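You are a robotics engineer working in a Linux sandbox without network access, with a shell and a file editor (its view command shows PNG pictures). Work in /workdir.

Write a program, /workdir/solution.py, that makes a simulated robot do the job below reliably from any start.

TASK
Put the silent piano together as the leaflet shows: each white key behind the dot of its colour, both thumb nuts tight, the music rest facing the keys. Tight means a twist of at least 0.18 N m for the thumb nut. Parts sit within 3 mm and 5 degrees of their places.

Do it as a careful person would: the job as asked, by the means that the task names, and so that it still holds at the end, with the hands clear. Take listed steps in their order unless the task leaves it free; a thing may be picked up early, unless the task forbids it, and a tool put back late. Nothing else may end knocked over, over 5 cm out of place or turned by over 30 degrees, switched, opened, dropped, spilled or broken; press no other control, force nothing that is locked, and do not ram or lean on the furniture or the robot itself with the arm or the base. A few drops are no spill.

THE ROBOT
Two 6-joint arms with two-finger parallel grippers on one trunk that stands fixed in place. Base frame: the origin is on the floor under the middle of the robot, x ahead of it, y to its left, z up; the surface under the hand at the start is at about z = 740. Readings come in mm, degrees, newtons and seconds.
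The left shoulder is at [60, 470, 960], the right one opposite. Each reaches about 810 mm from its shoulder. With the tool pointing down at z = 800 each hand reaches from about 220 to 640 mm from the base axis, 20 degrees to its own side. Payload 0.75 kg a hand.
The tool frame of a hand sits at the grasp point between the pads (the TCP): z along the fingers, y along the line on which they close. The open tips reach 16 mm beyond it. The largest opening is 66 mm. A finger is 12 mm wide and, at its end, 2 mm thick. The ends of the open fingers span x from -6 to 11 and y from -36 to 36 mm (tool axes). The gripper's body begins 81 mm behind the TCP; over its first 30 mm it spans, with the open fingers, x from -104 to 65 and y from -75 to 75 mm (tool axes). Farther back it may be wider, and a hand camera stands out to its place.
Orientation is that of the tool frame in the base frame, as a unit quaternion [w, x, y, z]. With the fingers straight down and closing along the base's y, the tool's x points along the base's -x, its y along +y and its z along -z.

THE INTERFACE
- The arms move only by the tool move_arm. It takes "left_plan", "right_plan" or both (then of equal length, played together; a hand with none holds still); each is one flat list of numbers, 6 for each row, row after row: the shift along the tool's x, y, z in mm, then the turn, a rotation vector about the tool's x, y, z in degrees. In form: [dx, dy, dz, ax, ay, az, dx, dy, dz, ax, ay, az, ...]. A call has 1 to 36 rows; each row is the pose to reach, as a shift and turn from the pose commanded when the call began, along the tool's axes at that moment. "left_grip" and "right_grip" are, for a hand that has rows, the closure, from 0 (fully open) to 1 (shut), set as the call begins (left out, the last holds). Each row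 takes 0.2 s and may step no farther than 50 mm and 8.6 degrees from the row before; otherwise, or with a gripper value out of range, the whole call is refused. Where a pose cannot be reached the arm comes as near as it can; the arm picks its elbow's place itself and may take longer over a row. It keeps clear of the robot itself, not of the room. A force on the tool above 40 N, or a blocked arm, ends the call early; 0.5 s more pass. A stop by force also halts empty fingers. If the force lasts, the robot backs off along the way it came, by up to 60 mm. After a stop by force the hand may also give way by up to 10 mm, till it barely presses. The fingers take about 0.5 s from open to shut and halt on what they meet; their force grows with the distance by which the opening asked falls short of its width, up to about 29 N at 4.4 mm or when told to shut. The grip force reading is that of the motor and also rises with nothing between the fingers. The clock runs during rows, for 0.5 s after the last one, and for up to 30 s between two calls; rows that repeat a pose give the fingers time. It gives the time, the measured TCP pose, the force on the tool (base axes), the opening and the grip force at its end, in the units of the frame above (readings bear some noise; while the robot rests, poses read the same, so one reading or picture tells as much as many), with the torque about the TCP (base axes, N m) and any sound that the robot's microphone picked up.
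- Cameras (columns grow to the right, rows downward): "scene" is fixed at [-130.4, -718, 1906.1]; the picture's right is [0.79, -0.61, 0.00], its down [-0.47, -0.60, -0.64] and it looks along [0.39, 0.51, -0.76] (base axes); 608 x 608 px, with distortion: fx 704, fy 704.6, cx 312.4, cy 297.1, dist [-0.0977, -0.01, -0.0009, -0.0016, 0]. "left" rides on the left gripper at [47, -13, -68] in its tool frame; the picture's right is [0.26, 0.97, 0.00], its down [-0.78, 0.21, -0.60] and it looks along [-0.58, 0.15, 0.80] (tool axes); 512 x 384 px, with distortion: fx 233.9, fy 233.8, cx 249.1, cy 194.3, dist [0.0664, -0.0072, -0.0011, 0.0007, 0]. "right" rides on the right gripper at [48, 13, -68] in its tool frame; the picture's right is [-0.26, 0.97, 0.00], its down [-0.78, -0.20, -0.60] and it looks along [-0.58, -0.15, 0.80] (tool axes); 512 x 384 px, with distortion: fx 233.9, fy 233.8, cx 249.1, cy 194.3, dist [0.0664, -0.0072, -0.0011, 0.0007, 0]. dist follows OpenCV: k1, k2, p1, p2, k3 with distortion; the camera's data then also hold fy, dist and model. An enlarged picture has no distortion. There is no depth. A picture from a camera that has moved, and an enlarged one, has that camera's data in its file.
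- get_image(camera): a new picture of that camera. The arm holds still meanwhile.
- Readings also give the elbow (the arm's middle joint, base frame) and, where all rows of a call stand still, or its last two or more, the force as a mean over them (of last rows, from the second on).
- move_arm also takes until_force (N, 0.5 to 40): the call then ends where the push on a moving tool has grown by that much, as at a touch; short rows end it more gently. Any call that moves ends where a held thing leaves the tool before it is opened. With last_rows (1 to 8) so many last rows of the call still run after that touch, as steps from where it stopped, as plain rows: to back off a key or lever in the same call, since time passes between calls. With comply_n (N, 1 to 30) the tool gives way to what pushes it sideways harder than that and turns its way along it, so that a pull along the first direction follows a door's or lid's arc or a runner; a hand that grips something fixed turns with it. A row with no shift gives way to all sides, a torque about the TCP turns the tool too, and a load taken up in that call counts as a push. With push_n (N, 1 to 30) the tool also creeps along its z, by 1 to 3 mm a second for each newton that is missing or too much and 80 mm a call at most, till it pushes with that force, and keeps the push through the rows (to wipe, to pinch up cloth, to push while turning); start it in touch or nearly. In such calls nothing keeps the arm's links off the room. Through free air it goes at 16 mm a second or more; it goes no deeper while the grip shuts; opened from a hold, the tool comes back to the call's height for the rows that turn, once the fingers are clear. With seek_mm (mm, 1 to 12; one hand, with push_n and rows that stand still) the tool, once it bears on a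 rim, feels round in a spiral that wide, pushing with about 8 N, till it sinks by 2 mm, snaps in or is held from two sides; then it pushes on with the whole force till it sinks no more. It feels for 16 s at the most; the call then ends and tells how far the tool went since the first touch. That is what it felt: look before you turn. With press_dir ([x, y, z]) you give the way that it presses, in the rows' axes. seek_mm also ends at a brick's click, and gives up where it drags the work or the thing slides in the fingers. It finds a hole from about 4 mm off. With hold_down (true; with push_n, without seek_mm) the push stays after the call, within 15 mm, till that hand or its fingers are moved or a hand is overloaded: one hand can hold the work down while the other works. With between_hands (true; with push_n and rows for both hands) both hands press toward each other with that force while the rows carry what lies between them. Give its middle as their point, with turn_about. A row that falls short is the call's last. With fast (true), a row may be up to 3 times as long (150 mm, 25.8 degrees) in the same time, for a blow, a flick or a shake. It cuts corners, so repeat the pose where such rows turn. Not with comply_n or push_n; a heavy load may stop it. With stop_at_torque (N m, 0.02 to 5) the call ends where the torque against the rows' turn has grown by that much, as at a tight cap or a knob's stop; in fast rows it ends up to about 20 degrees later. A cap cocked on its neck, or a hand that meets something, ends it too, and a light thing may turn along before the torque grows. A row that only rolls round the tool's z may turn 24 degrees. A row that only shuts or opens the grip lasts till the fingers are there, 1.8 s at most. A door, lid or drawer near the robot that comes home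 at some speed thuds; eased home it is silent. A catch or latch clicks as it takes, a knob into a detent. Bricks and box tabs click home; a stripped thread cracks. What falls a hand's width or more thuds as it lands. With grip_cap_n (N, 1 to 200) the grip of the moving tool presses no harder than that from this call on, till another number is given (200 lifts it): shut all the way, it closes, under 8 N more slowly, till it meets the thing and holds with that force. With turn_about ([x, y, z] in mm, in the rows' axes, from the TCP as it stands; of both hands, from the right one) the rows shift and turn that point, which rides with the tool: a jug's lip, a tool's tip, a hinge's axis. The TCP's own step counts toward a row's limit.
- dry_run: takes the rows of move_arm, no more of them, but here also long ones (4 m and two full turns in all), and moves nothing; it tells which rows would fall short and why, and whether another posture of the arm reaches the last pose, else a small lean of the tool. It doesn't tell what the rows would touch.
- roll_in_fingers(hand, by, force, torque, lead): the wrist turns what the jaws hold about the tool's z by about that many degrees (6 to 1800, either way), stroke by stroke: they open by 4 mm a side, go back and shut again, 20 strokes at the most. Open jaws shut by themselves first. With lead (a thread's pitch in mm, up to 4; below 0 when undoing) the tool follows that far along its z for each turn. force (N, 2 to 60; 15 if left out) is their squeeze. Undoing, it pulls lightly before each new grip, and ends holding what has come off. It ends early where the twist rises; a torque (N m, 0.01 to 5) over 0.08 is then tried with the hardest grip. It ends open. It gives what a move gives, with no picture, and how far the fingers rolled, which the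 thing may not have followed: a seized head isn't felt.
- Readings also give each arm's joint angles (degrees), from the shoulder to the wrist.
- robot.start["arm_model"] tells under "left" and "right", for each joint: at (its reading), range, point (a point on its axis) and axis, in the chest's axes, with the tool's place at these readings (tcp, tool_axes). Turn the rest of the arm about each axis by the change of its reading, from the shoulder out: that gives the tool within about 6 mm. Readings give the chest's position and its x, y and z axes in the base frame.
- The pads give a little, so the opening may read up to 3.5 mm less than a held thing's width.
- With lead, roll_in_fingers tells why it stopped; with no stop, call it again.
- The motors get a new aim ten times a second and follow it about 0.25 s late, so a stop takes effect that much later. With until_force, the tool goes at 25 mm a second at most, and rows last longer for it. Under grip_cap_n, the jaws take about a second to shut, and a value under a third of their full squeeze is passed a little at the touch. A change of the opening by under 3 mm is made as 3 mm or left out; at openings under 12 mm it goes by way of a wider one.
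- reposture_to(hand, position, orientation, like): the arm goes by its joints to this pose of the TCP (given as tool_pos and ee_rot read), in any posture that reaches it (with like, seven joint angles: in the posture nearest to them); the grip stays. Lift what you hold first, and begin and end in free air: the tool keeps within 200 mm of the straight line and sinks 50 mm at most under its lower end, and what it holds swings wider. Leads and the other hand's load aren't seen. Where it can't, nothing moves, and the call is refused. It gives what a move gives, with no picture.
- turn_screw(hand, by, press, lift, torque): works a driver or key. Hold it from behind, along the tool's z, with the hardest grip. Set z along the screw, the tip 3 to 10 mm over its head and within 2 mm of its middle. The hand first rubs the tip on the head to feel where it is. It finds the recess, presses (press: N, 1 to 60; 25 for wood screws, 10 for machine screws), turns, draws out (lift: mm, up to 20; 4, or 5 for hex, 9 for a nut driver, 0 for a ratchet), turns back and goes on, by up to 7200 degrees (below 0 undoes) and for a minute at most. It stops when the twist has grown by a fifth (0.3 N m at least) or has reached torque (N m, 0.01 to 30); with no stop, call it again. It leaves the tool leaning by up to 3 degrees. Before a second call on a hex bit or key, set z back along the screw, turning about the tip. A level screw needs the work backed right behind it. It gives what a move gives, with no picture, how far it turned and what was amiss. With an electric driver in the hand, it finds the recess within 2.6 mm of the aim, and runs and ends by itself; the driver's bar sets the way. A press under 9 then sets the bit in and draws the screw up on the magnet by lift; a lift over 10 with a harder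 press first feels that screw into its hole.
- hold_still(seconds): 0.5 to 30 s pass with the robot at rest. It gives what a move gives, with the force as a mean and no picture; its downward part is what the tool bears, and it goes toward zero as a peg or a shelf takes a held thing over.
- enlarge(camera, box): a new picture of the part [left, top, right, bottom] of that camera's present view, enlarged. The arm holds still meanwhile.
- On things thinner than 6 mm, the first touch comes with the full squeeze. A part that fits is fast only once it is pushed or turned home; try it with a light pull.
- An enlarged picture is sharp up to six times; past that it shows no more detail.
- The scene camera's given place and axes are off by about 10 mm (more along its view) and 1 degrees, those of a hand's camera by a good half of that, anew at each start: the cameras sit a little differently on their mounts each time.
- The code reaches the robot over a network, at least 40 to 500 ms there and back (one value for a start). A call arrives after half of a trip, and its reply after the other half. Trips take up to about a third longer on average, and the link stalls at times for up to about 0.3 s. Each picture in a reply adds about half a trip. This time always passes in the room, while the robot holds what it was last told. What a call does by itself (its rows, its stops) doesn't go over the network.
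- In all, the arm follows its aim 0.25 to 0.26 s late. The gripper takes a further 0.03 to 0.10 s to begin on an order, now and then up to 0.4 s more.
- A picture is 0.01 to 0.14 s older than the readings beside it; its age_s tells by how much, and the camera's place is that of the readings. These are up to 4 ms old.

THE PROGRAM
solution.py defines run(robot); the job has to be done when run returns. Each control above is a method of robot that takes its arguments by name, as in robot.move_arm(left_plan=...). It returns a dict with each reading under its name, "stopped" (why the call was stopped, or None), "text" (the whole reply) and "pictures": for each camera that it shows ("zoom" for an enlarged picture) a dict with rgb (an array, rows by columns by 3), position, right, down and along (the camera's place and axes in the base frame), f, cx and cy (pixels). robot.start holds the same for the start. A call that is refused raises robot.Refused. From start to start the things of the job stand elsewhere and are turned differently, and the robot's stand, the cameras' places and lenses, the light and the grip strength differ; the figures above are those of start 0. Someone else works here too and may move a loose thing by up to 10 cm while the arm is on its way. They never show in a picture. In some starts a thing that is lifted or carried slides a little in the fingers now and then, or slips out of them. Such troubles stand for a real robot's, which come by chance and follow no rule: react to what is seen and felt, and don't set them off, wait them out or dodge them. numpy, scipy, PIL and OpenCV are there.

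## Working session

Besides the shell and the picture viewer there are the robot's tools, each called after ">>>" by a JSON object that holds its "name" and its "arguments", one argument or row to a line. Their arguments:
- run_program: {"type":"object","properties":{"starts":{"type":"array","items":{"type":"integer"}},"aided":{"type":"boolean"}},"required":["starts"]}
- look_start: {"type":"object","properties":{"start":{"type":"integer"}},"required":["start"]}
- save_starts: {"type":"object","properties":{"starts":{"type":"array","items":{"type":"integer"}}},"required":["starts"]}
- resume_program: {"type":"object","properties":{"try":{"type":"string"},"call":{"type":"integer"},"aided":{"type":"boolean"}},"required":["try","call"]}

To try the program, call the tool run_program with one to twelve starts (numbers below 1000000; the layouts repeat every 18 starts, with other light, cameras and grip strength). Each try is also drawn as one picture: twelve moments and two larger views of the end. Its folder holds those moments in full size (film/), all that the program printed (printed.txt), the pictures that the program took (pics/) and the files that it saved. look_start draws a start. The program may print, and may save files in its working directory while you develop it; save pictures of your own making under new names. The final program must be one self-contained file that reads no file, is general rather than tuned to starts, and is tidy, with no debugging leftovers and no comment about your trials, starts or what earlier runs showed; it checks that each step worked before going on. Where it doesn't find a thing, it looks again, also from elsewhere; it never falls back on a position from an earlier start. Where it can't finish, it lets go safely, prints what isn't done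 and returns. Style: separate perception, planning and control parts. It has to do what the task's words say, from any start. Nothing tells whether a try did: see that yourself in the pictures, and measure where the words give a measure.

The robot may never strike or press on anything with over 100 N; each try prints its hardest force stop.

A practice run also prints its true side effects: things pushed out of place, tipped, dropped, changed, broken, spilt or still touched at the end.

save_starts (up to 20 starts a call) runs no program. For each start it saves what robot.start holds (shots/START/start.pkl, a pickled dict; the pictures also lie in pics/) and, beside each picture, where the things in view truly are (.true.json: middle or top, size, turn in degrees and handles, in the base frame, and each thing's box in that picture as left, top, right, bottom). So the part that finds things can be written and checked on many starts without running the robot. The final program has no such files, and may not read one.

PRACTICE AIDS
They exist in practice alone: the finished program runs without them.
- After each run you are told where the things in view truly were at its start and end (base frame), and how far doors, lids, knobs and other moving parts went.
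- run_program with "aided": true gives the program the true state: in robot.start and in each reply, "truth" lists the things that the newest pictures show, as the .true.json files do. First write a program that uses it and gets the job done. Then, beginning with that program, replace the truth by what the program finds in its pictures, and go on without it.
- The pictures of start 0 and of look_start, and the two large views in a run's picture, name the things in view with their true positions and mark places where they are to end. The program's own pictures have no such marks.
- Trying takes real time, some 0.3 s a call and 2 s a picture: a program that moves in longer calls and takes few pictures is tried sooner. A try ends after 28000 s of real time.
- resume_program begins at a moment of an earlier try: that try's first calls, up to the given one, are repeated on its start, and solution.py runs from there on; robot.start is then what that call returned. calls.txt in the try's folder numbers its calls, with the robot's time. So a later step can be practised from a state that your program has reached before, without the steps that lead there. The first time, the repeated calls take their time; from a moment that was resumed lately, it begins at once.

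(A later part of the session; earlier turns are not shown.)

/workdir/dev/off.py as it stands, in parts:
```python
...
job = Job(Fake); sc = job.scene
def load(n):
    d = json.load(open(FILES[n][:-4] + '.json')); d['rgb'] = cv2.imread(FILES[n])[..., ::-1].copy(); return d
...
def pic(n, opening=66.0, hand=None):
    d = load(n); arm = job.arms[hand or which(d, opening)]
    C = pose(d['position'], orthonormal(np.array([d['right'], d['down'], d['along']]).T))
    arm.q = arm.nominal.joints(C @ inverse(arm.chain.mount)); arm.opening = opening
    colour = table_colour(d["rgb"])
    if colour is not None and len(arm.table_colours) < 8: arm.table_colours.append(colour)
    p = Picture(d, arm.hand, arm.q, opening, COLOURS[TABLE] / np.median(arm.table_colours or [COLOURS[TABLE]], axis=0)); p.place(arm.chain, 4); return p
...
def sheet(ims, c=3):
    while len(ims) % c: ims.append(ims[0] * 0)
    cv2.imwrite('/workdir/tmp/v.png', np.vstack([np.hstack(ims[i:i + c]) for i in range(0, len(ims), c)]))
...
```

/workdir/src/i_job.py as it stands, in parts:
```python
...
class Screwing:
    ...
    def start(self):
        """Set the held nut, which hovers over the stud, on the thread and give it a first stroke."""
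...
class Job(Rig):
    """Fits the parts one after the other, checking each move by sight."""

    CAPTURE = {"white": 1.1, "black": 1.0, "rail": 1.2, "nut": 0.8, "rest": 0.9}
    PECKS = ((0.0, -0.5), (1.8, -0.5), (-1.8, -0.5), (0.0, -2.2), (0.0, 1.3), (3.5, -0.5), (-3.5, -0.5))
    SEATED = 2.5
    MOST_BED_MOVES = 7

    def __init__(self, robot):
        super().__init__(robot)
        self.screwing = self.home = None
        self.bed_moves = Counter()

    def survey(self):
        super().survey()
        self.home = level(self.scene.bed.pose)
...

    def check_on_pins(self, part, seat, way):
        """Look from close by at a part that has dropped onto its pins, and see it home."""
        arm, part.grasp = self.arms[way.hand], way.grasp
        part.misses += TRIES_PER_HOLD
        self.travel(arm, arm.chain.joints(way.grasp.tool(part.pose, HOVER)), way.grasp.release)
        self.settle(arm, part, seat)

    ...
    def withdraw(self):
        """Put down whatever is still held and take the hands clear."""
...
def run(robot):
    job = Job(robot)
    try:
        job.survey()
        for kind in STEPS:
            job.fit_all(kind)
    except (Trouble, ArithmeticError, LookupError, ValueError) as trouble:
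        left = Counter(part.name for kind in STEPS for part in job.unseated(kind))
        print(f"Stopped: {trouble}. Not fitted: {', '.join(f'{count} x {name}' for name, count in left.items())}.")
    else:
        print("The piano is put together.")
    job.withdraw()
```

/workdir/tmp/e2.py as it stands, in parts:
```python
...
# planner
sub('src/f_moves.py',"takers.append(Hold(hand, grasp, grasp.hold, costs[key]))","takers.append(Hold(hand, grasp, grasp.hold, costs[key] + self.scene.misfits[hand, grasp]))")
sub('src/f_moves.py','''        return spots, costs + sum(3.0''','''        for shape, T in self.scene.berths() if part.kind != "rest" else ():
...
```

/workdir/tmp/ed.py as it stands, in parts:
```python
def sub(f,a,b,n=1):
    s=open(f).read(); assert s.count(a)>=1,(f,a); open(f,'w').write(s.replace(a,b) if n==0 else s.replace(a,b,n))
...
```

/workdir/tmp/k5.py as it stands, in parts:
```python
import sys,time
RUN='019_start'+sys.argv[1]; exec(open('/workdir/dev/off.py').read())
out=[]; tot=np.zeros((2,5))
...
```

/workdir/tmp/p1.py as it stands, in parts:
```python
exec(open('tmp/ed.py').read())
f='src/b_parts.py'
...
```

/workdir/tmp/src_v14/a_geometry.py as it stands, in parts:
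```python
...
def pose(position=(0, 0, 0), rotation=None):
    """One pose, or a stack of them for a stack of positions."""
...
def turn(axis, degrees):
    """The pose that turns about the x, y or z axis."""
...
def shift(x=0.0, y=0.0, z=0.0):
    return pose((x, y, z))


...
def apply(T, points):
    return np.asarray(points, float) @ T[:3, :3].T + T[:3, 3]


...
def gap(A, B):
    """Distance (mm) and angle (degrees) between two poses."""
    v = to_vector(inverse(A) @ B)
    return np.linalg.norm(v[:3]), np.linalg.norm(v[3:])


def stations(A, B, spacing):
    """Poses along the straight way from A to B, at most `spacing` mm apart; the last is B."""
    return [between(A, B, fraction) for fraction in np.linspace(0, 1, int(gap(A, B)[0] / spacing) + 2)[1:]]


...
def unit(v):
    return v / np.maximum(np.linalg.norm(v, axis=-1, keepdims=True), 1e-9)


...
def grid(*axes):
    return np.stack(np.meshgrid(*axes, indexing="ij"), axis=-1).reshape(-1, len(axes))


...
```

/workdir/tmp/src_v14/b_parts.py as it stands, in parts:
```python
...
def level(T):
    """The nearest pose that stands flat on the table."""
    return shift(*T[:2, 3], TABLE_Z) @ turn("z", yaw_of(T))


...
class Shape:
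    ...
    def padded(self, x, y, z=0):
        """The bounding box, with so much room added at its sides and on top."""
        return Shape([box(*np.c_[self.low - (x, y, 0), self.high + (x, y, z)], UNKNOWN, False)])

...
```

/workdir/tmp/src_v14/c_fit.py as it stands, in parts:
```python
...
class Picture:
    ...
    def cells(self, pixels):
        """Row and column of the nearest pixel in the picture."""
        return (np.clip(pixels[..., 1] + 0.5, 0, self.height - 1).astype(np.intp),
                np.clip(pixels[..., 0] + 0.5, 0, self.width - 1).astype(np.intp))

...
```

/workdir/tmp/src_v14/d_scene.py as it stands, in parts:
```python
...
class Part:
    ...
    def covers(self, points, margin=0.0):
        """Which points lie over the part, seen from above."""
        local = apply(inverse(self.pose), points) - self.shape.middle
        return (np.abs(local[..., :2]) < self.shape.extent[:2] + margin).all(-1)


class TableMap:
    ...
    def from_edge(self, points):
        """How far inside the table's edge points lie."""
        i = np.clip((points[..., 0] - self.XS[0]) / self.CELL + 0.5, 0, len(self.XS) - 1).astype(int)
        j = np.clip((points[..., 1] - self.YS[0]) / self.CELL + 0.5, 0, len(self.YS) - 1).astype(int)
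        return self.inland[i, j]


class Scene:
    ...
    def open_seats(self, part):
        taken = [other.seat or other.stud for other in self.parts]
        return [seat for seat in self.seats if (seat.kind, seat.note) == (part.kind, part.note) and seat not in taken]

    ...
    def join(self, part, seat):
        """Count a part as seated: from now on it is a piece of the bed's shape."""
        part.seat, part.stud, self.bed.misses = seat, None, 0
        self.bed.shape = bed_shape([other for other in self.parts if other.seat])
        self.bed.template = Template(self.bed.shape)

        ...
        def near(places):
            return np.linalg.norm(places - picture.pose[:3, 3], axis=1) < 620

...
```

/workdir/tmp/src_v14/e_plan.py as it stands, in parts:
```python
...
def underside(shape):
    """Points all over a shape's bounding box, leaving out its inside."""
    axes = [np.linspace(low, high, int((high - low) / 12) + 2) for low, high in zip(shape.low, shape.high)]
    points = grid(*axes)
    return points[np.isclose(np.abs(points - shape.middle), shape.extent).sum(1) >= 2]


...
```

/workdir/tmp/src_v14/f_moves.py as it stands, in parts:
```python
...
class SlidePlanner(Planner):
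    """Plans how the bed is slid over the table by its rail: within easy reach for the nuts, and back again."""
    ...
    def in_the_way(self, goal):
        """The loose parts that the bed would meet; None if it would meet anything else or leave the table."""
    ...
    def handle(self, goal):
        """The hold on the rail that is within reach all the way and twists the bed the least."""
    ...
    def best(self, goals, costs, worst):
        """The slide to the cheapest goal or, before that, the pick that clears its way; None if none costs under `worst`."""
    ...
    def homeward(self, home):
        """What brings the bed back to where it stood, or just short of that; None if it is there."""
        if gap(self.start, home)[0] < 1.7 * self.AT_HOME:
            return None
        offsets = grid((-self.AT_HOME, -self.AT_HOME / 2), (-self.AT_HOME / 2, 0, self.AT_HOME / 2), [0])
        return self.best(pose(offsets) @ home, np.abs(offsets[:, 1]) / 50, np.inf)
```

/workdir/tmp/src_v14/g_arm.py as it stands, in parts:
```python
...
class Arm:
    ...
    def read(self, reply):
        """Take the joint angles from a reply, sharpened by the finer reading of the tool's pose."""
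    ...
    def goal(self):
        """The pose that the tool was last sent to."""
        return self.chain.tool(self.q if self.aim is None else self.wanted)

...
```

View /workdir/tmp/v.png

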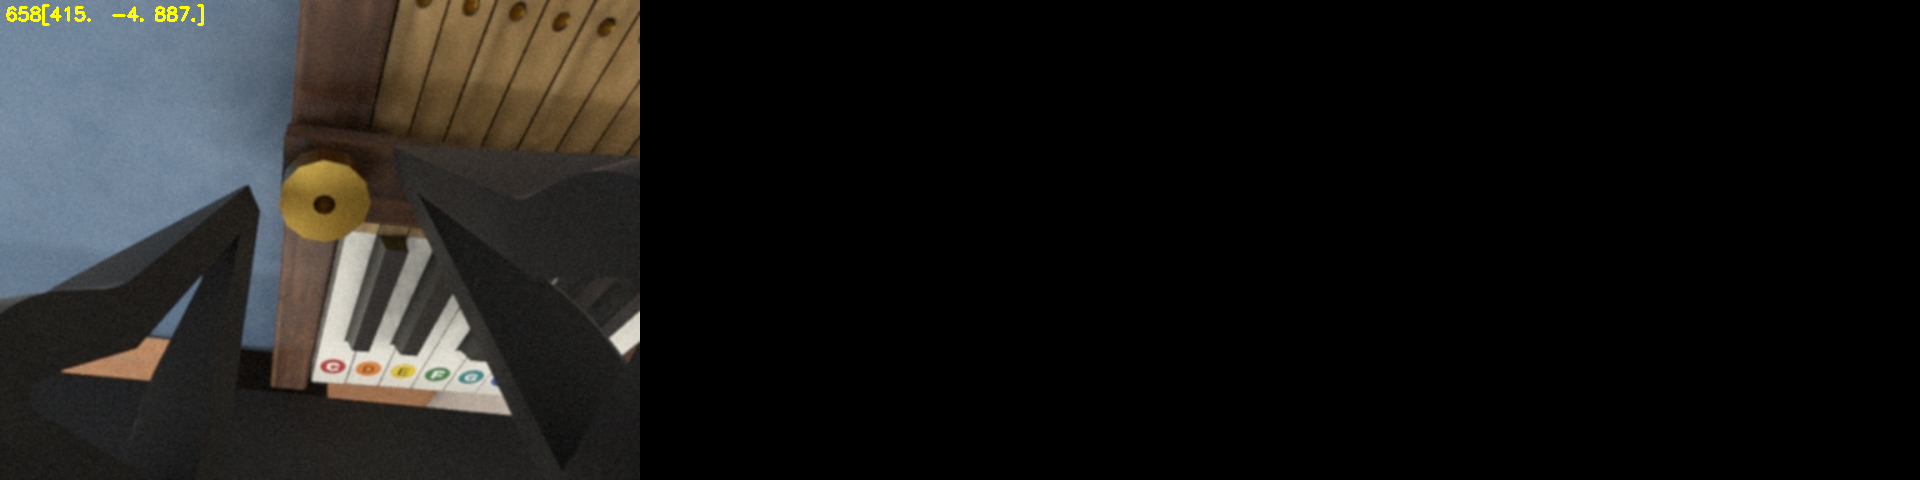

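```bash
cd /workdir && cat > tmp/h93.py <<'EOF'
RUN='027_start93'
exec(open('dev/off.py').read())
home=level(sc.bed.pose)
for kind in ('white','black','rail','nut'):
    for p in sc.parts:
        if p.kind==kind:
            s=sc.open_seats(p)[0]; p.pose=sc.bed.pose@s.pose; sc.join(p,s)
rest=[p for p in sc.parts if p.kind=='rest'][0]
# rest as seen in the pictures after the nut
sc.bed.pose=pose((326.5,-132,740))@turn('z',-87.3)
ims=[]
for n in (656,668,670,680,690,697):
    d=load(n); im=cv2.resize(d['rgb'][...,::-1],(640,480)); cv2.putText(im,str(n)+str(np.round(d['position'])),(5,20),0,.6,(0,255,255),2); ims.append(im)
sheet(ims)
rest.pose=pose((390,-400,740))@turn('z',-170)
for dx in (-3,0,3):
  sc.bed.pose=pose((326.5+dx,-132,740))@turn('z',-87.3)
  pl=SlidePlanner(sc)
  offsets = grid((-22., -11.), (-11., 0, 11.), [0])
  for g in pose(offsets)@home:
    rim = underside(sc.bed.shape.padded(8, 8))
    pts = np.concatenate([apply(T, rim[rim[:, 2] < 1]) for T in stations(pl.start, g, 15)])
    pts = pts[~sc.bed.covers(pts, 10)]
    bad=pl.fixed.near[pl.fixed.cells(pts)] > 1
    h=pl.handle(g)
    print(dx,g[:2,3], 'fixed', bad.sum(), pts[bad][:,0].max() if bad.any() else '', 'edge', sc.table.from_edge(pts).min(), 'handle', h.hand, round(h.cost,2), pl.in_the_way(g))
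  print(pl.homeward(home))
EOF
timeout 500 python3 tmp/h93.py | cut -c1-200
```

```text
-3 [341.38 -55.5 ] fixed 6 178.84173993672692 edge -9.55 handle right 0.64 None
-3 [341.38 -44.5 ] fixed 9 179.48826849573405 edge -9.55 handle right 0.67 None
-3 [341.38 -33.5 ] fixed 10 179.3528020716665 edge -9.55 handle right 0.7 None
-3 [352.38 -55.5 ] fixed 3 179.16154172548298 edge -4.775 handle right 0.47 None
-3 [352.38 -44.5 ] fixed 3 177.86638957062894 edge -4.775 handle right 0.53 None
-3 [352.38 -33.5 ] fixed 4 178.4744298565818 edge -4.775 handle right 0.57 None
None
0 [341.38 -55.5 ] fixed 4 179.04868281871254 edge -4.775 handle right 0.69 None
0 [341.38 -44.5 ] fixed 6 179.04868281871254 edge -4.775 handle right 0.71 None
0 [341.38 -33.5 ] fixed 7 179.38578855944826 edge -4.775 handle right 0.74 None
0 [352.38 -55.5 ] fixed 1 176.54220761353722 edge -4.775 handle right 0.52 None
0 [352.38 -44.5 ] fixed 2 179.40120642753322 edge -4.775 handle right 0.57 None
0 [352.38 -33.5 ] fixed 2 179.40120642753322 edge -4.775 handle right 0.61 None
None
3 [341.38 -55.5 ] fixed 3 179.4948750588163 edge -4.775 handle right 0.73 None
3 [341.38 -44.5 ] fixed 4 179.4948750588163 edge -4.775 handle right 0.75 None
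3 [341.38 -33.5 ] fixed 3 179.00924671348605 edge -4.775 handle right 0.76 None
3 [352.38 -55.5 ] fixed 1 179.04220761353722 edge 4.775 handle right 0.56 None
3 [352.38 -44.5 ] fixed 1 178.5418972171088 edge 4.775 handle right 0.61 None
3 [352.38 -33.5 ] fixed 1 178.54189721710887 edge 4.775 handle right 0.64 None
None
```

View /workdir/tmp/v.png

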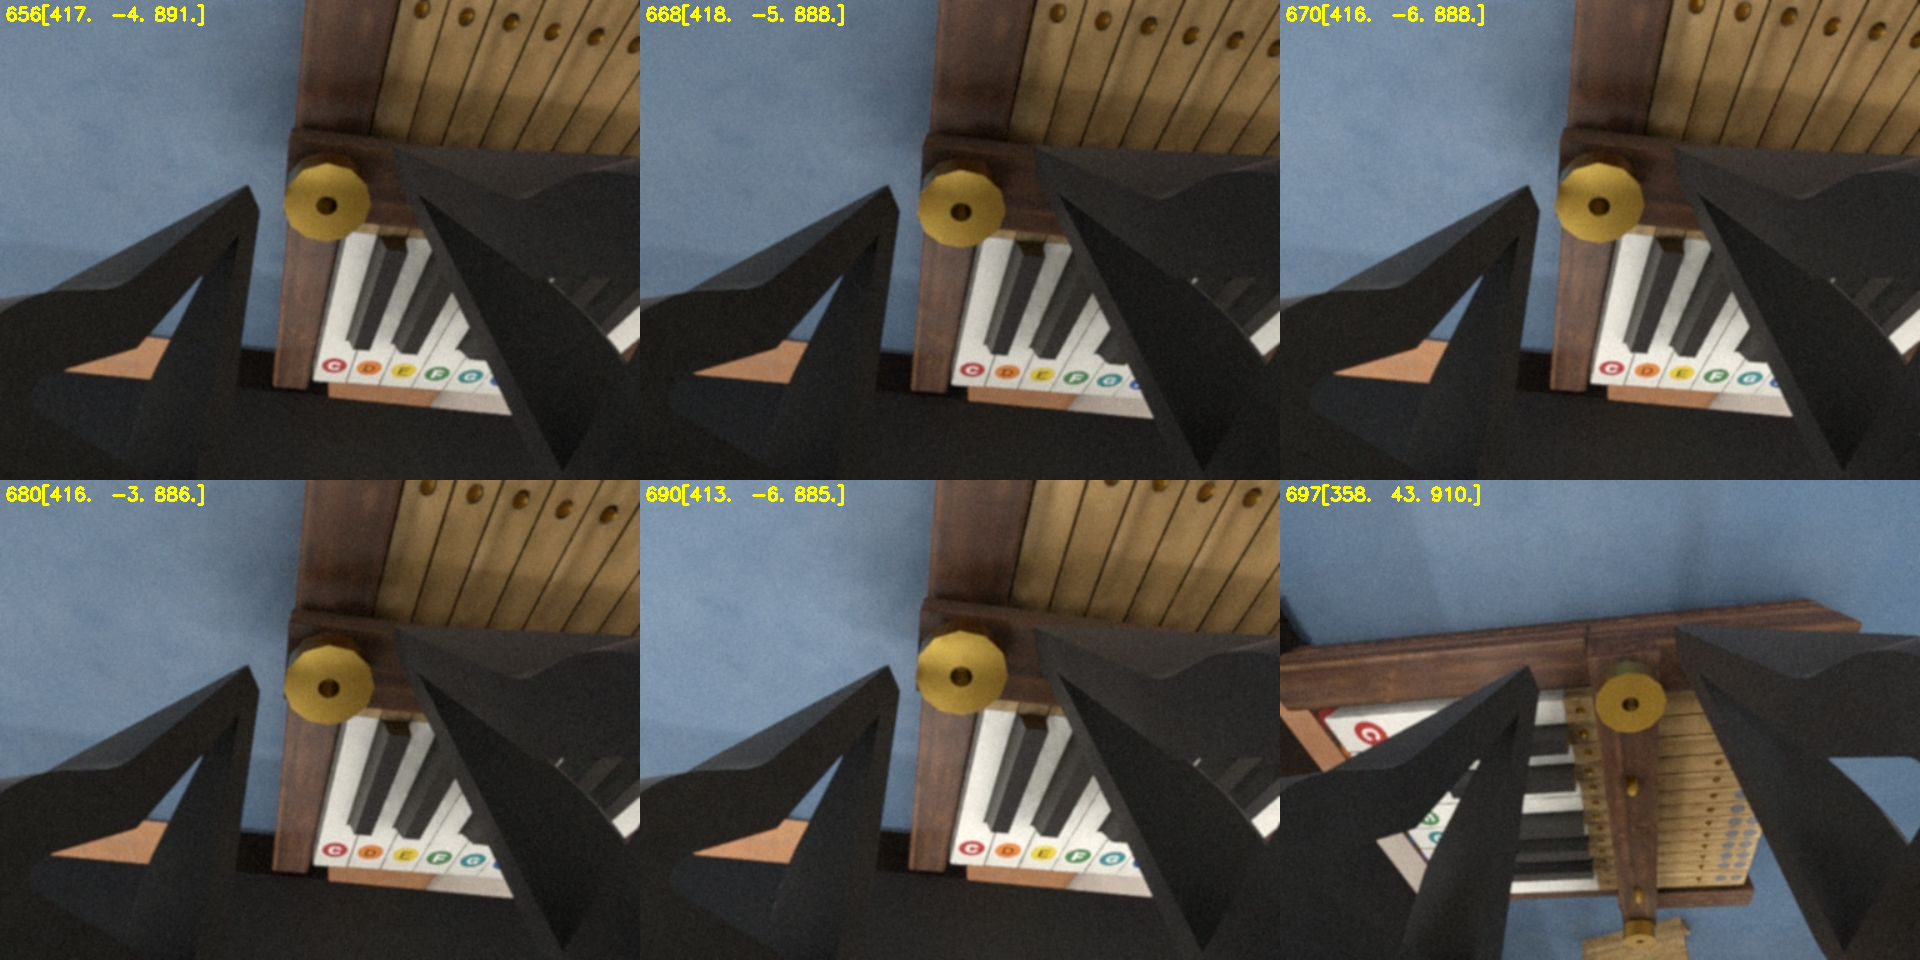

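```bash
cd /workdir && cat > tmp/h93b.py <<'EOF'
RUN='027_start93'
exec(open('dev/off.py').read())
ims=[]
for n in (697,701,712,719,724,726,731,735):
    d=load(n); im=cv2.resize(d['rgb'][...,::-1],(560,420)); cv2.putText(im,str(n)+str(np.round(d['position'])),(5,20),0,.6,(0,255,255),2); ims.append(im)
sheet(ims)
EOF
timeout 500 python3 tmp/h93b.py | cut -c1-200; grep -n "def haul" -A22 src/g_arm.py; sed -n 640,682p runs/027_start93/calls.txt | cut -c1-100 | tr '\n' ';'
```

```text
168:    def haul(self, T):
169-        """Move toward a pose against a heavy load. What the joints give under it is added to the commands that follow."""
170-        self.slide(T, 8.0)
171-        self.give = self.give + (self.wanted - self.q) * (1, 1, 1, 1, 1, 0)
172-        self.wanted = self.since = self.q
173-
174-    def relax(self):
175-        """Stop pulling at a load, and stay where the tool has got to."""
176-        self.give = np.zeros(6)
177-        self.anchor()
178-
179-    def rub(self, centre, radius=2.0):
180-        """Take the tool once round a small level circle about a pose."""
181-        self.sweep([shift(radius * np.cos(a), radius * np.sin(a)) @ centre for a in np.linspace(0, 2 * np.pi, 11)] + [centre])
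182-
183-    def closure(self, opening):
184-        return {f"{self.hand}_grip": float(np.clip(1 - opening / self.WIDEST, 0, 1))}
185-
186-    def grip(self, opening, **options):
187-        if self.aim is None:
188-            self.anchor()
189-        self.play([self.aim], **self.closure(opening), **options)
640 1242.9 s reposture_to;641 1244.0 s move_arm;642 1245.6 s move_arm;643 1245.8 s enlarge;644 1248.2 s move_arm;645 1250.3 s move_arm;646 1253.5 s move_arm;647 1253.7 s enlarge;648 1255.0 s move_arm;649 1255.9 s move_arm;650 1256.8 s move_arm;651 1257.8 s move_arm;652 1258.7 s move_arm;653 1259.6 s move_arm;654 1260.6 s move_arm;655 1261.5 s move_arm;656 1262.8 s move_arm;657 1264.8 s move_arm;658 1265.1 s enlarge;659 1267.0 s move_arm;660 1267.9 s move_arm;661 1268.8 s move_arm;662 1270.0 s move_arm;663 1271.8 s move_arm;664 1278.7 s move_arm;665 1279.0 s enlarge;666 1282.0 s move_arm;667 1283.2 s move_arm;668 1284.5 s move_arm;669 1284.7 s enlarge;670 1290.9 s move_arm;671 1291.2 s enlarge;672 1294.1 s move_arm;673 1296.2 s move_arm;674 1298.3 s move_arm;675 1300.5 s move_arm;676 1300.9 s enlarge;677 1303.7 s move_arm;678 1304.7 s move_arm;679 1306.4 s move_arm;680 1306.6 s enlarge;681 1309.2 s move_arm;682 1312.6 s move_arm;
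```

View /workdir/tmp/v.png

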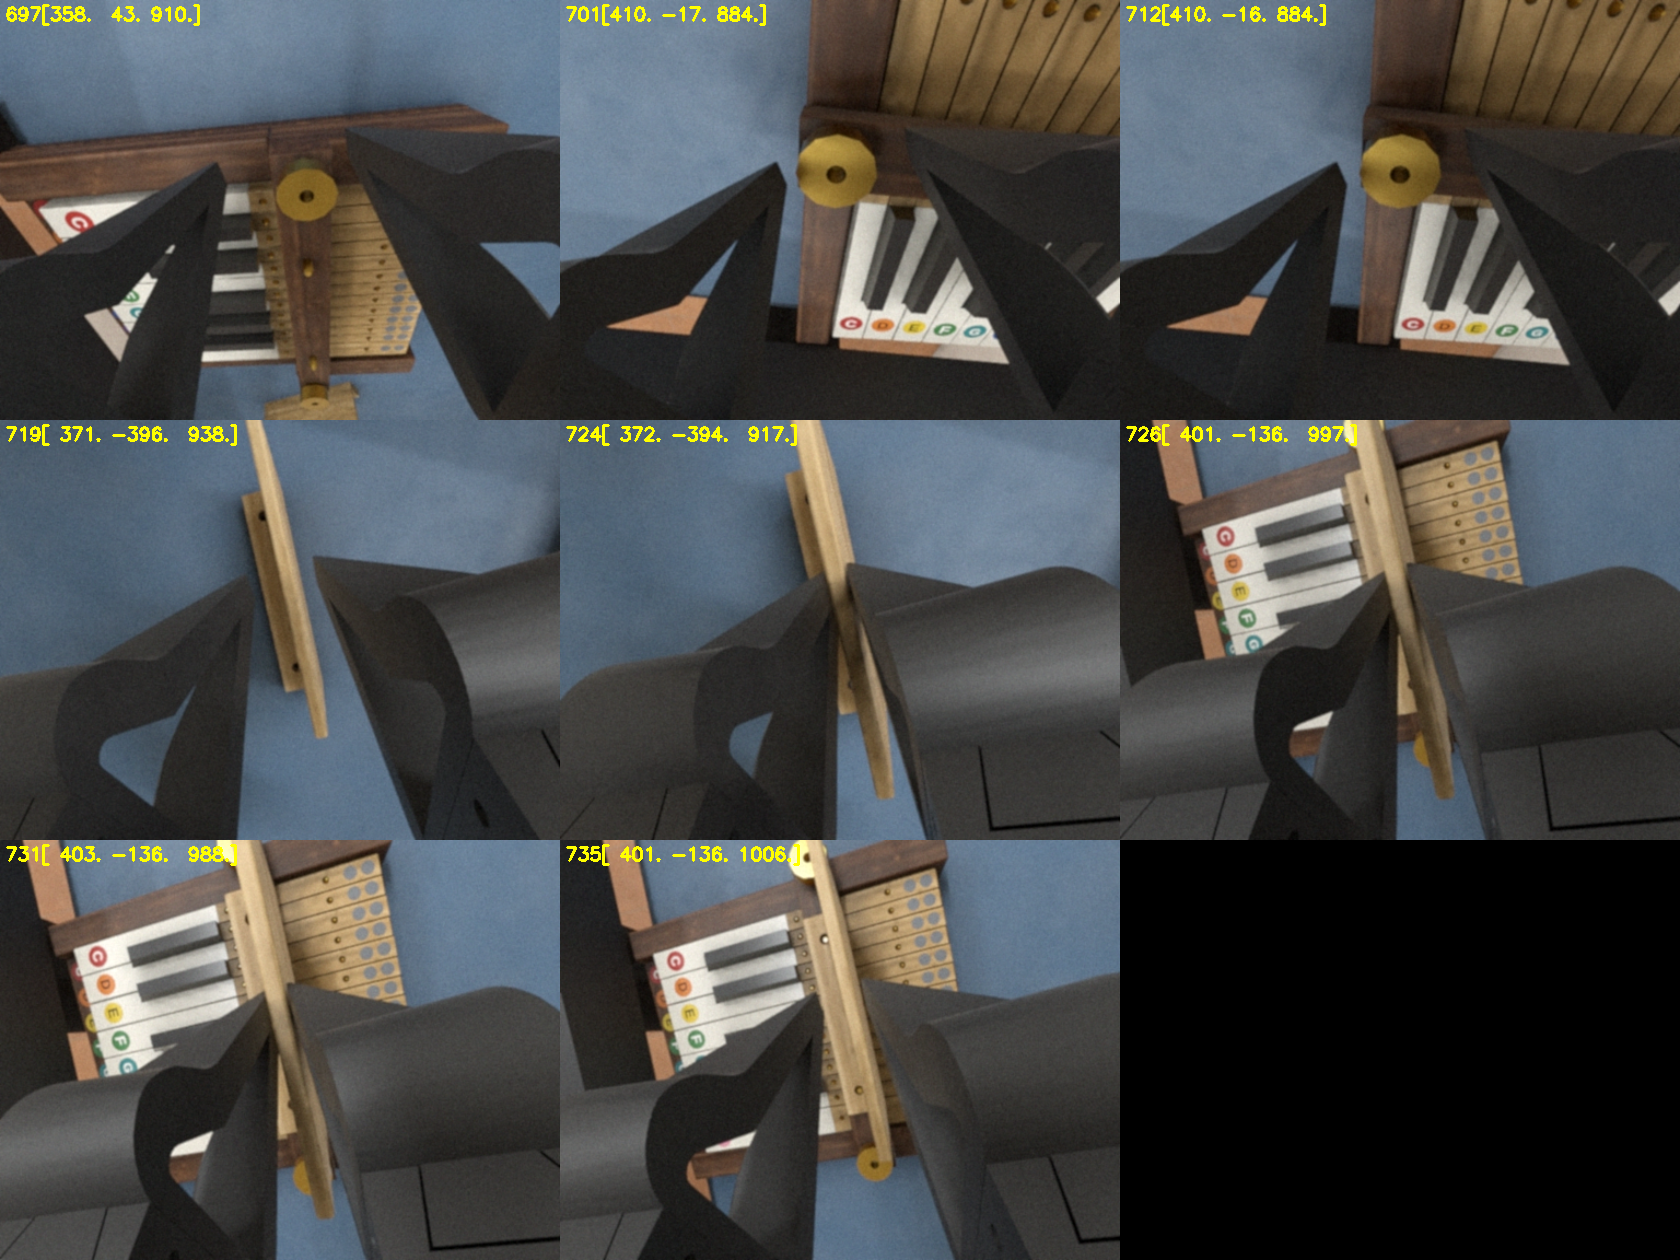

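```bash
cd /workdir && cat > tmp/fix15.py <<'EOF'
exec(open('tmp/ed.py').read())
sub('src/f_moves.py', '''        """What brings the bed back to where it stood, or just short of that; None if it is there."""
        if gap(self.start, home)[0] < 1.7 * self.AT_HOME:
            return None
        offsets = grid((-self.AT_HOME, -self.AT_HOME / 2), (-self.AT_HOME / 2, 0, self.AT_HOME / 2), [0])
        return self.best(pose(offsets) @ home, np.abs(offsets[:, 1]) / 50, np.inf)
''', '''        """What brings the bed back to where it stood, or just short of that; None if it is there.
        A bed that stands too near the trunk to pass along it is backed off first."""
        if gap(self.start, home)[0] < 1.7 * self.AT_HOME:
            return None
        offsets = grid((-self.AT_HOME, -self.AT_HOME / 2), (-self.AT_HOME / 2, 0, self.AT_HOME / 2), [0])
        plan = self.best(pose(offsets) @ home, np.abs(offsets[:, 1]) / 50, np.inf)
        if plan is None and self.start[0, 3] < home[0, 3] - self.AT_HOME / 2:
            return self.best(np.stack([shift(x=self.AT_HOME) @ self.start]), np.zeros(1), np.inf)
        return plan
''')
EOF
cat tmp/ed.py; python3 tmp/fix15.py; sed -n 1,183p src/i_job.py
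```

```text
def sub(f,a,b,n=1):
    s=open(f).read(); assert s.count(a)>=1,(f,a); open(f,'w').write(s.replace(a,b) if n==0 else s.replace(a,b,n))
def span(f,a,b,new):
    s=open(f).read(); i=s.index(a); j=len(s) if b is None else s.index(b,i+1); open(f,'w').write(s[:i]+new+s[j:])


# ======================================================================
# Control: turning a thumb nut
# ======================================================================

class Screwing:
    """Turns a nut down its stud, stroke by stroke. The hand swings about the stud, so it may lean to reach it."""

    TWIST, TIGHT, PLENTY = 0.28, 0.25, 0.33
    PITCH, THREAD_START, STUD_END = 1.0, 6.5, 8.0
    HOP, NEARLY_DOWN = 7.0, 1.5

    def __init__(self, scene, arm, nut, seat):
        self.scene, self.arm, self.nut, self.seat = scene, arm, nut, seat
        self.hold = turn("z", yaw_of(arm.tool() @ inverse(nut.grasp.hold))) @ nut.grasp.hold
        self.firm_hold = self.hold if nut.grasp.tilt else self.hold @ shift(x=-3.0)
        self.home = apply(scene.bed.pose @ seat.pose, (0, 0, 0))
        low, high = stroke_range(arm.chain, Relief(scene), pose(self.home), self.hold)
        self.stroke = np.clip((high - low) // 30 * 30, 30, 300)
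        self.end = min(low + (high - low - self.stroke) / 2, max(low, -LEAST_STROKE))
        self.height, self.correction, self.pull = self.THREAD_START, np.zeros(3), np.zeros(3)
        self.idle_torques = None

    def grip_point(self):
        return (self.arm.tool() @ inverse(self.hold))[:3, 3]

    def angle(self):
        return self.end - 30 + (yaw_of(self.arm.tool() @ inverse(self.hold)) - self.end + 30) % 360

    def tool_at(self, point, angle):
        return pose(point) @ turn("z", angle) @ self.hold

    def swing(self, centre, by, move, fast, **options):
        """Swing the hand about the upright through `centre`; it shifts by `move` early on."""
        start = pose(-centre) @ self.arm.goal()
        fractions = np.linspace(0, 1, int(abs(by) / (24 if fast else 8)) + 2)[1:]
        self.arm.sweep([pose(centre + move * min(3 * f, 1)) @ turn("z", f * by) @ start for f in fractions], fast=fast, **options)

    def centre(self):
        return (self.arm.goal() @ inverse(self.hold))[:3, 3]

    def twist(self, centre, by, move=np.zeros(3), fast=False):
        """Turn the nut clockwise; tells whether its twist stopped the hand."""
        try:
            self.swing(centre, by, move + UP * self.PITCH * by / 360, fast, stop_at_torque=self.TWIST)
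        except Stopped:
            return True
        return False

    def held_at(self):
        """Where the nut in the fingers is seen to be, from its seat, in the base's axes."""
        picture = self.arm.picture()
        self.scene.measure_hold(picture, self.nut)
        self.scene.follow_bed(picture)
        return (self.nut.pose - self.scene.bed.pose @ self.seat.pose)[:3, 3]

    def comes_off(self):
        """Try with a light pull whether the nut is still free of the thread; if it isn't, the hand goes back down."""
        down = self.arm.goal()
        self.arm.rise(14.0, 3.0)
        if self.held_at()[2] > self.STUD_END + 3.5:
            return True
        self.arm.slide(down, 3.0)
        return False

    def start(self):
        """Set the held nut, which hovers over the stud, on the thread and give it a first stroke."""
        arm, nut = self.arm, self.nut
        height = self.seat.offsets(self.scene.bed.pose, arm.tool() @ nut.in_hand)[0, 2]
        nut.holder, nut.stud = None, self.seat
        arm.slide(raised(arm.goal(), self.THREAD_START - 2.5 - height), 2.0)
        for rubs in range(3):
            at = self.held_at()
            if at[2] + max(np.hypot(*at[:2]) - 1.0, 0) < self.STUD_END - 0.7 + 0.4 * rubs:
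                break
            if rubs < 2:
                arm.rub(shift(*np.clip(-at[:2], -3, 3)) @ arm.goal())
            elif self.comes_off():
                nut.holder, nut.stud = arm.hand, None
                raise Trouble("the thumb nut didn't go on its stud")
        self.twist((arm.goal() @ nut.in_hand)[:3, 3], self.end)

    def sight(self):
        """Correct the nut's height on the stud by a picture; tells whether that showed it."""
        height = self.scene.height_on_stud(self.arm.picture(), self.nut, self.height)
        if height is not None:
            self.height = max((self.height + height) / 2, 0.0)
        return height is not None

    def nut_point(self):
        return apply(self.scene.bed.pose @ self.seat.pose, self.height * UP)

    def hover(self):
        """The posture from which the work can be taken up again."""
        return self.arm.chain.joints(self.tool_at(self.nut_point() + HOVER * UP, self.end + self.stroke))

    def regrip(self):
        """Swing back with open fingers and bring them around the nut anew, learning how far the arm lands off."""
        arm, start = self.arm, self.end + self.stroke
        arm.grip(NUT_CLEAR)
        astray = np.linalg.norm((self.grip_point() - self.nut_point())[:2]) > 6
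        if astray:
            arm.rise(20.0)
            self.sight()
        if start - self.angle() > 5:
            self.swing(self.grip_point(), start - self.angle(), self.HOP * UP, fast=self.nut.grasp.tilt == 0)
        for height, allowed in ((20.0 if astray else self.HOP, 2.0), (20.0, 2.5), (20.0, 3.5)):
            point = self.nut_point()
            arm.ease(self.tool_at(point + self.correction, start), height)
            miss = self.grip_point() - point
            self.correction = np.clip(self.correction - 0.5 * miss, -4, 4) if miss[2] < arm.BLOCKED else self.correction / 2
            self.sight()
            if np.abs(self.grip_point() - self.nut_point()).max() < allowed:
                return
        raise Trouble("the fingers didn't get around the thumb nut")

    def squeeze(self):
        self.arm.grip(0.0)
        if abs(self.arm.opening - NUT_SIZE + 1) > 2.5:
            raise Trouble("the fingers didn't close on the thumb nut")

    def turn_on(self):
        """One stroke, steered so that it doesn't drag the bed. Tells whether the nut's twist stopped it.

        A nut that is nearly down is taken in the middle of the pads, so that its twist can't prise it out of them.
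        """
        self.hold = self.firm_hold if self.height < self.NEARLY_DOWN else self.hold
        self.regrip()
        self.squeeze()
        before, angle = self.grip_point(), self.angle()
        far_to_go = self.nut.grasp.tilt == 0 and self.height > self.NEARLY_DOWN + self.PITCH * self.stroke / 360
        stopped = self.twist(self.centre(), -self.stroke, self.pull, far_to_go)
        dragged, lead = self.grip_point() - before, self.PITCH * (angle - self.angle()) / 360
        if not stopped:
            homeward = np.clip((self.home - self.nut_point()) * (0.2, 0.2, 0), -1, 1)
            self.pull = np.clip(self.pull + 0.5 * (homeward - lead * UP - dragged), -3, 3)
            self.scene.bed.pose = shift(*dragged[:2] / 2) @ self.scene.bed.pose
        self.height = max(self.height - lead, 0.0)
        return stopped

    def feel(self):
        """Yields the torque about the upright after each of a few small steps."""
        centre = self.centre()
        for _ in range(int(min(self.stroke, 42) // 6)):
            with suppress(Stopped):
                self.swing(centre, -6, np.zeros(3), fast=False)
            yield self.arm.moment[2]

    def twist_taken(self):
        """The twist that the nut takes: what small steps need with it, beyond what they need with open fingers."""
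        if self.idle_torques is None:
            self.regrip()
            self.idle_torques = list(self.feel())
        self.regrip()
        self.squeeze()
        most = 0.0
        for torque, idle in zip(self.feel(), self.idle_torques):
            most = max(most, torque - idle)
            if most > self.PLENTY:
                break
        return most

    def tighten(self):
        """Go on until the nut is down and takes the wanted twist, or has had the fingers slip round it for two turns.

        Returns the twist that it was last felt to take.
        """
        unchecked = slipped = 0
        for _ in range(int(4200 / self.stroke)):
            stopped = self.turn_on()
            unchecked += self.stroke * (self.height < 0.8)
            if self.height < self.NEARLY_DOWN and (stopped or unchecked >= 240):
                slipped += max(unchecked, 120) * (self.height < 0.5)
                twist, unchecked = self.twist_taken(), 0
                if twist > self.TIGHT or slipped > 900:
                    return twist
        raise Trouble("the thumb nut doesn't get tight")


# ======================================================================
# Control: handling the parts
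# ======================================================================
```

```bash
cd /workdir && cat > tmp/fix15b.py <<'EOF'
exec(open('tmp/ed.py').read())
sub('src/i_job.py', '''        print("The piano is put together.")
    job.withdraw()''', '''        print("The piano is put together.")
    if job.bed_astray():
        print("The key bed isn't back where it stood.")
    job.withdraw()''')
sub('src/i_job.py', '''    def check_on_pins(self, part, seat, way):''', '''    def bed_astray(self):
        bed = self.scene.bed
        return self.home is not None and bed.pose is not None and gap(level(bed.pose), self.home)[0] > self.OUT_OF_PLACE

    def check_on_pins(self, part, seat, way):''')
sub('src/i_job.py', '''    MOST_BED_MOVES = 7
''', '''    MOST_BED_MOVES, OUT_OF_PLACE = 7, 50.0
''')
EOF
python3 tmp/fix15b.py; grep -n "self.home" src/*.py; cat > tmp/h93.py <<'EOF'
RUN='027_start93'
exec(open('dev/off.py').read())
home=level(sc.bed.pose); job.home=home
for kind in ('white','black','rail','nut'):
    for p in sc.parts:
        if p.kind==kind:
            s=sc.open_seats(p)[0]; p.pose=sc.bed.pose@s.pose; sc.join(p,s)
rest=[p for p in sc.parts if p.kind=='rest'][0]
rest.pose=pose((365,-405,740))@turn('z',-100)
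for x,y,yaw in [(326.5,-132,-87.3),(320,-132,-87.3),(322,-200,-83),(326,-180,-95),(330,60,-90),(322,120,-86),(335,-132,-87)]:
  sc.bed.pose=pose((x,y,740))@turn('z',yaw); out=[job.bed_astray()]
  for k in range(5):
    plan=SlidePlanner(sc).homeward(home)
    if plan is None: break
    if not isinstance(plan,Slide): out.append(type(plan).__name__); break
    out.append((plan.hand, round(plan.cost,1), np.round(plan.goal[:2,3]).tolist()))
    way=plan.goal[:3,3]-sc.bed.pose[:3,3]
    sc.bed.pose=pose(-6*unit(way))@plan.goal
  print((x,y,yaw), out, 'left', round(gap(sc.bed.pose,home)[0]), job.bed_astray())
EOF
timeout 500 python3 tmp/h93.py | cut -c1-220
```

```text
src/i_job.py:18:        self.home = apply(scene.bed.pose @ seat.pose, (0, 0, 0))
src/i_job.py:19:        low, high = stroke_range(arm.chain, Relief(scene), pose(self.home), self.hold)
src/i_job.py:136:            homeward = np.clip((self.home - self.nut_point()) * (0.2, 0.2, 0), -1, 1)
src/i_job.py:195:        self.screwing = self.home = None
src/i_job.py:200:        self.home = level(self.scene.bed.pose)
src/i_job.py:467:        plan = planner.toward_hands(parts) if kind == "nut" else planner.homeward(self.home)
src/i_job.py:473:        return self.home is not None and bed.pose is not None and gap(level(bed.pose), self.home)[0] > self.OUT_OF_PLACE
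(326.5, -132, -87.3) [np.True_, ('right', np.float64(-0.0), [348.0, -132.0]), ('right', np.float64(0.8), [341.0, -44.0])] left 23 False
(320, -132, -87.3) [np.True_, ('right', np.float64(-0.0), [342.0, -132.0]), ('right', np.float64(0.8), [341.0, -44.0])] left 23 False
(322, -200, -83) [np.True_, 'Pick'] left 161 True
(326, -180, -95) [np.True_, ('right', np.float64(0.8), [341.0, -44.0])] left 23 False
(330, 60, -90) [np.True_, ('right', np.float64(0.8), [341.0, -44.0])] left 23 False
(322, 120, -86) [np.True_, ('left', np.float64(0.9), [341.0, -44.0])] left 23 False
(335, -132, -87) [np.True_, ('right', np.float64(0.8), [341.0, -44.0])] left 23 False
```

```bash
cd /workdir && cat > tmp/ends.py <<'EOF'
import sys,glob,numpy as np,cv2
ims=[]
for d in sorted(glob.glob('runs/%s_start*'%sys.argv[1])):
    f=sorted(glob.glob(d+'/film/*.png'))[-1]; im=cv2.imread(f)
    a=im.astype(int); 
    # brass and pale wood over dark wood: centre on the white keys next to black ones
    g=cv2.cvtColor(im,cv2.COLOR_BGR2HSV)
    wood=((g[...,0]<16)|(g[...,0]>170))&(g[...,1]>60)&(g[...,2]<125)&(g[...,2]>25)
    w=cv2.blur(wood.astype(np.float32),(90,90)); w[:130]=0; w[480:]=0; w[:,:130]=0; w[:,500:]=0
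    y,x=np.unravel_index(w.argmax(),w.shape)
    c=im[max(y-100,0):y+100,max(x-100,0):x+100]; c=cv2.resize(c,(440,440),interpolation=cv2.INTER_CUBIC)
    cv2.putText(c,d.split('start')[1],(5,25),0,.9,(0,255,255),2); ims.append(c)
while len(ims)%4: ims.append(ims[0]*0)
cv2.imwrite('tmp/v.png',np.vstack([np.hstack(ims[i:i+4]) for i in range(0,len(ims),4)]))
EOF
python3 tmp/ends.py 027
```

```text
(no output)
```

View /workdir/tmp/v.png

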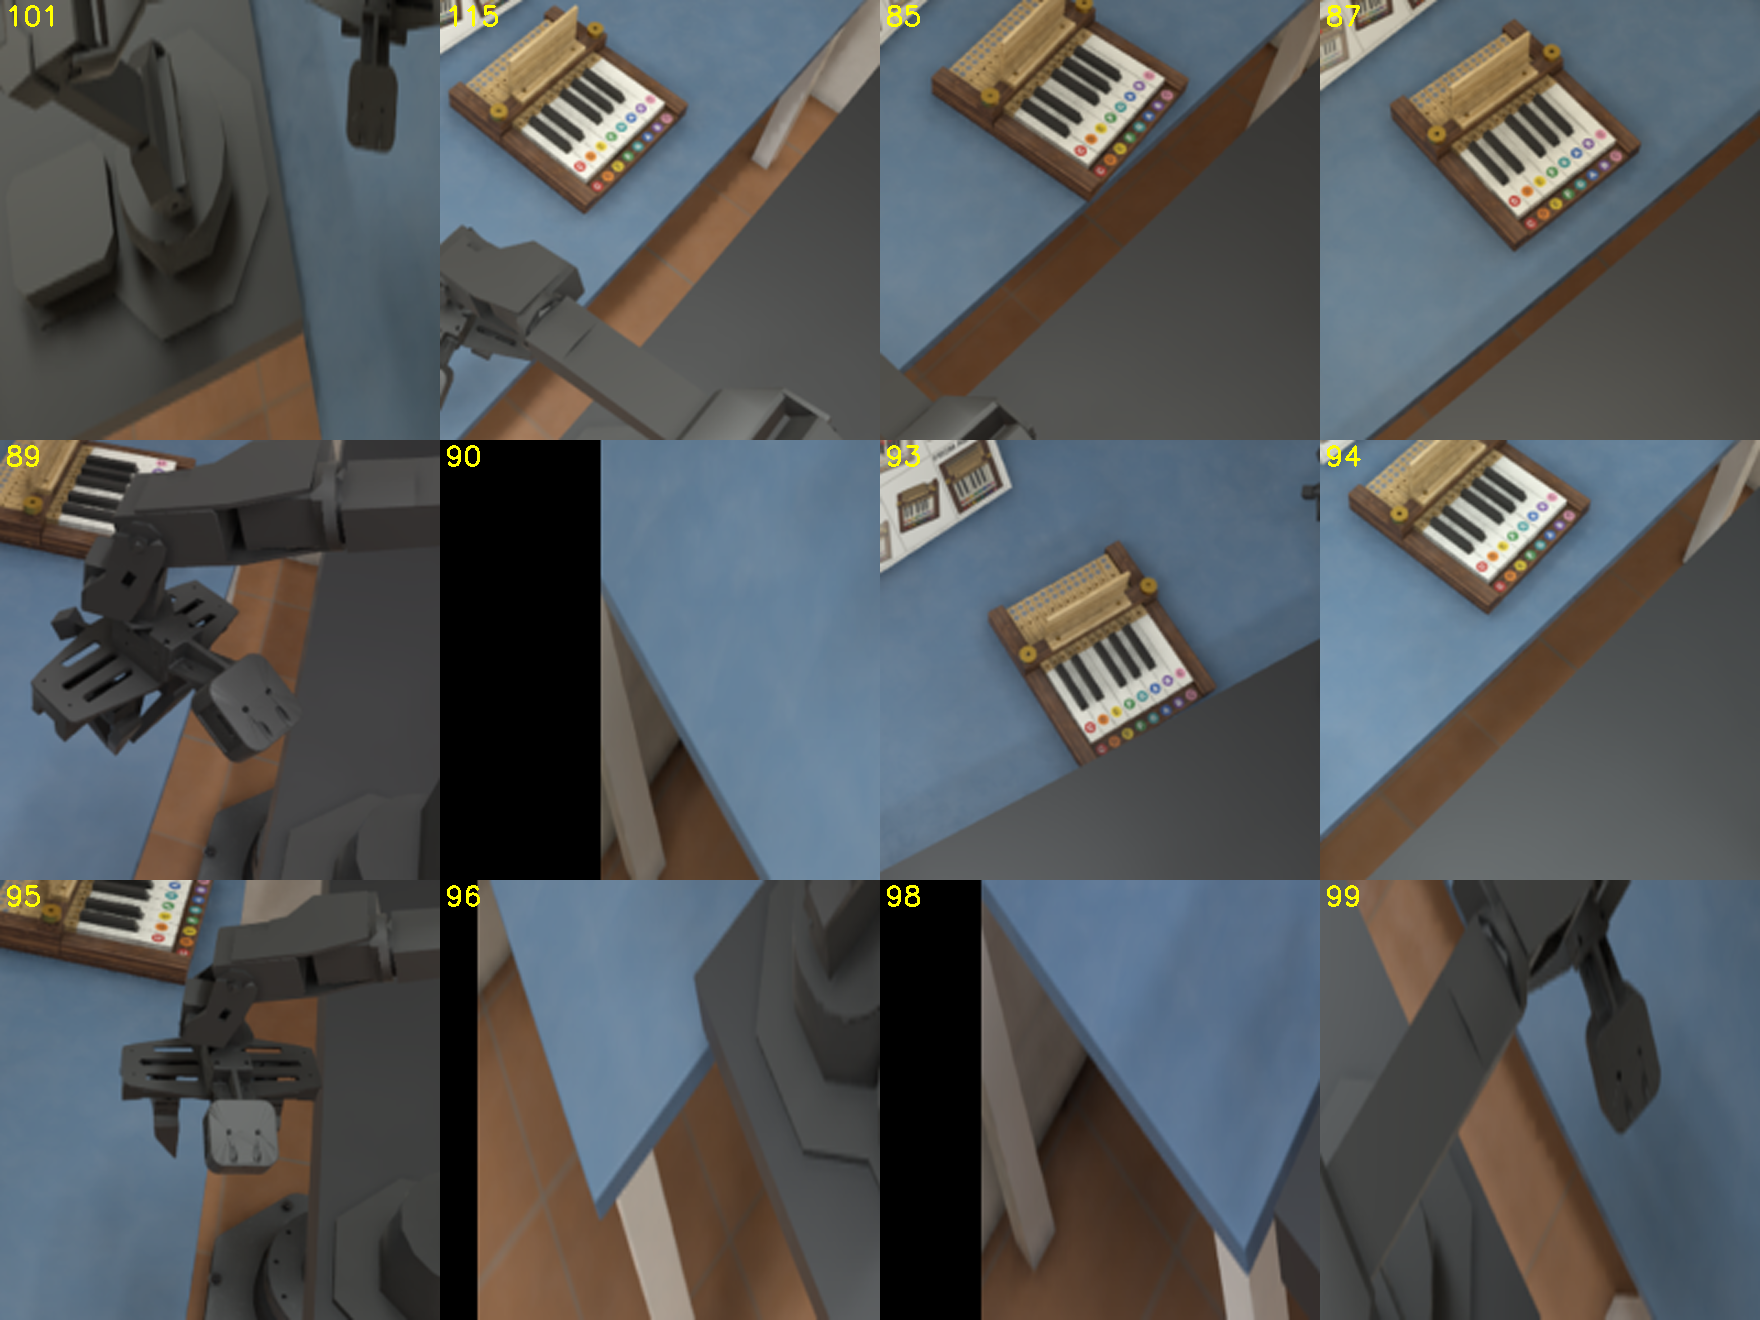

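```bash
cd /workdir && cat > tmp/ends.py <<'EOF'
import sys,glob,numpy as np,cv2
ims=[]
for d in sorted(glob.glob('runs/%s_start*'%sys.argv[1])):
    im=cv2.imread(sorted(glob.glob(d+'/film/*.png'))[-1])
    g=cv2.cvtColor(im,cv2.COLOR_BGR2HSV)
    pale=(g[...,0]>=17)&(g[...,0]<=28)&(g[...,1]>80)&(g[...,2]>90)
    y,x=np.unravel_index(cv2.blur(pale.astype(np.float32),(40,40)).argmax(),pale.shape)
    c=im[max(y-90,0):y+90,max(x-90,0):x+90]; c=cv2.resize(c,(440,440),interpolation=cv2.INTER_CUBIC)
    cv2.putText(c,d.split('start')[1],(5,25),0,.9,(0,255,255),2); ims.append(c)
while len(ims)%4: ims.append(ims[0]*0)
cv2.imwrite('tmp/v.png',np.vstack([np.hstack(ims[i:i+4]) for i in range(0,len(ims),4)]))
EOF
python3 tmp/ends.py 027
```

```text
(no output)
```

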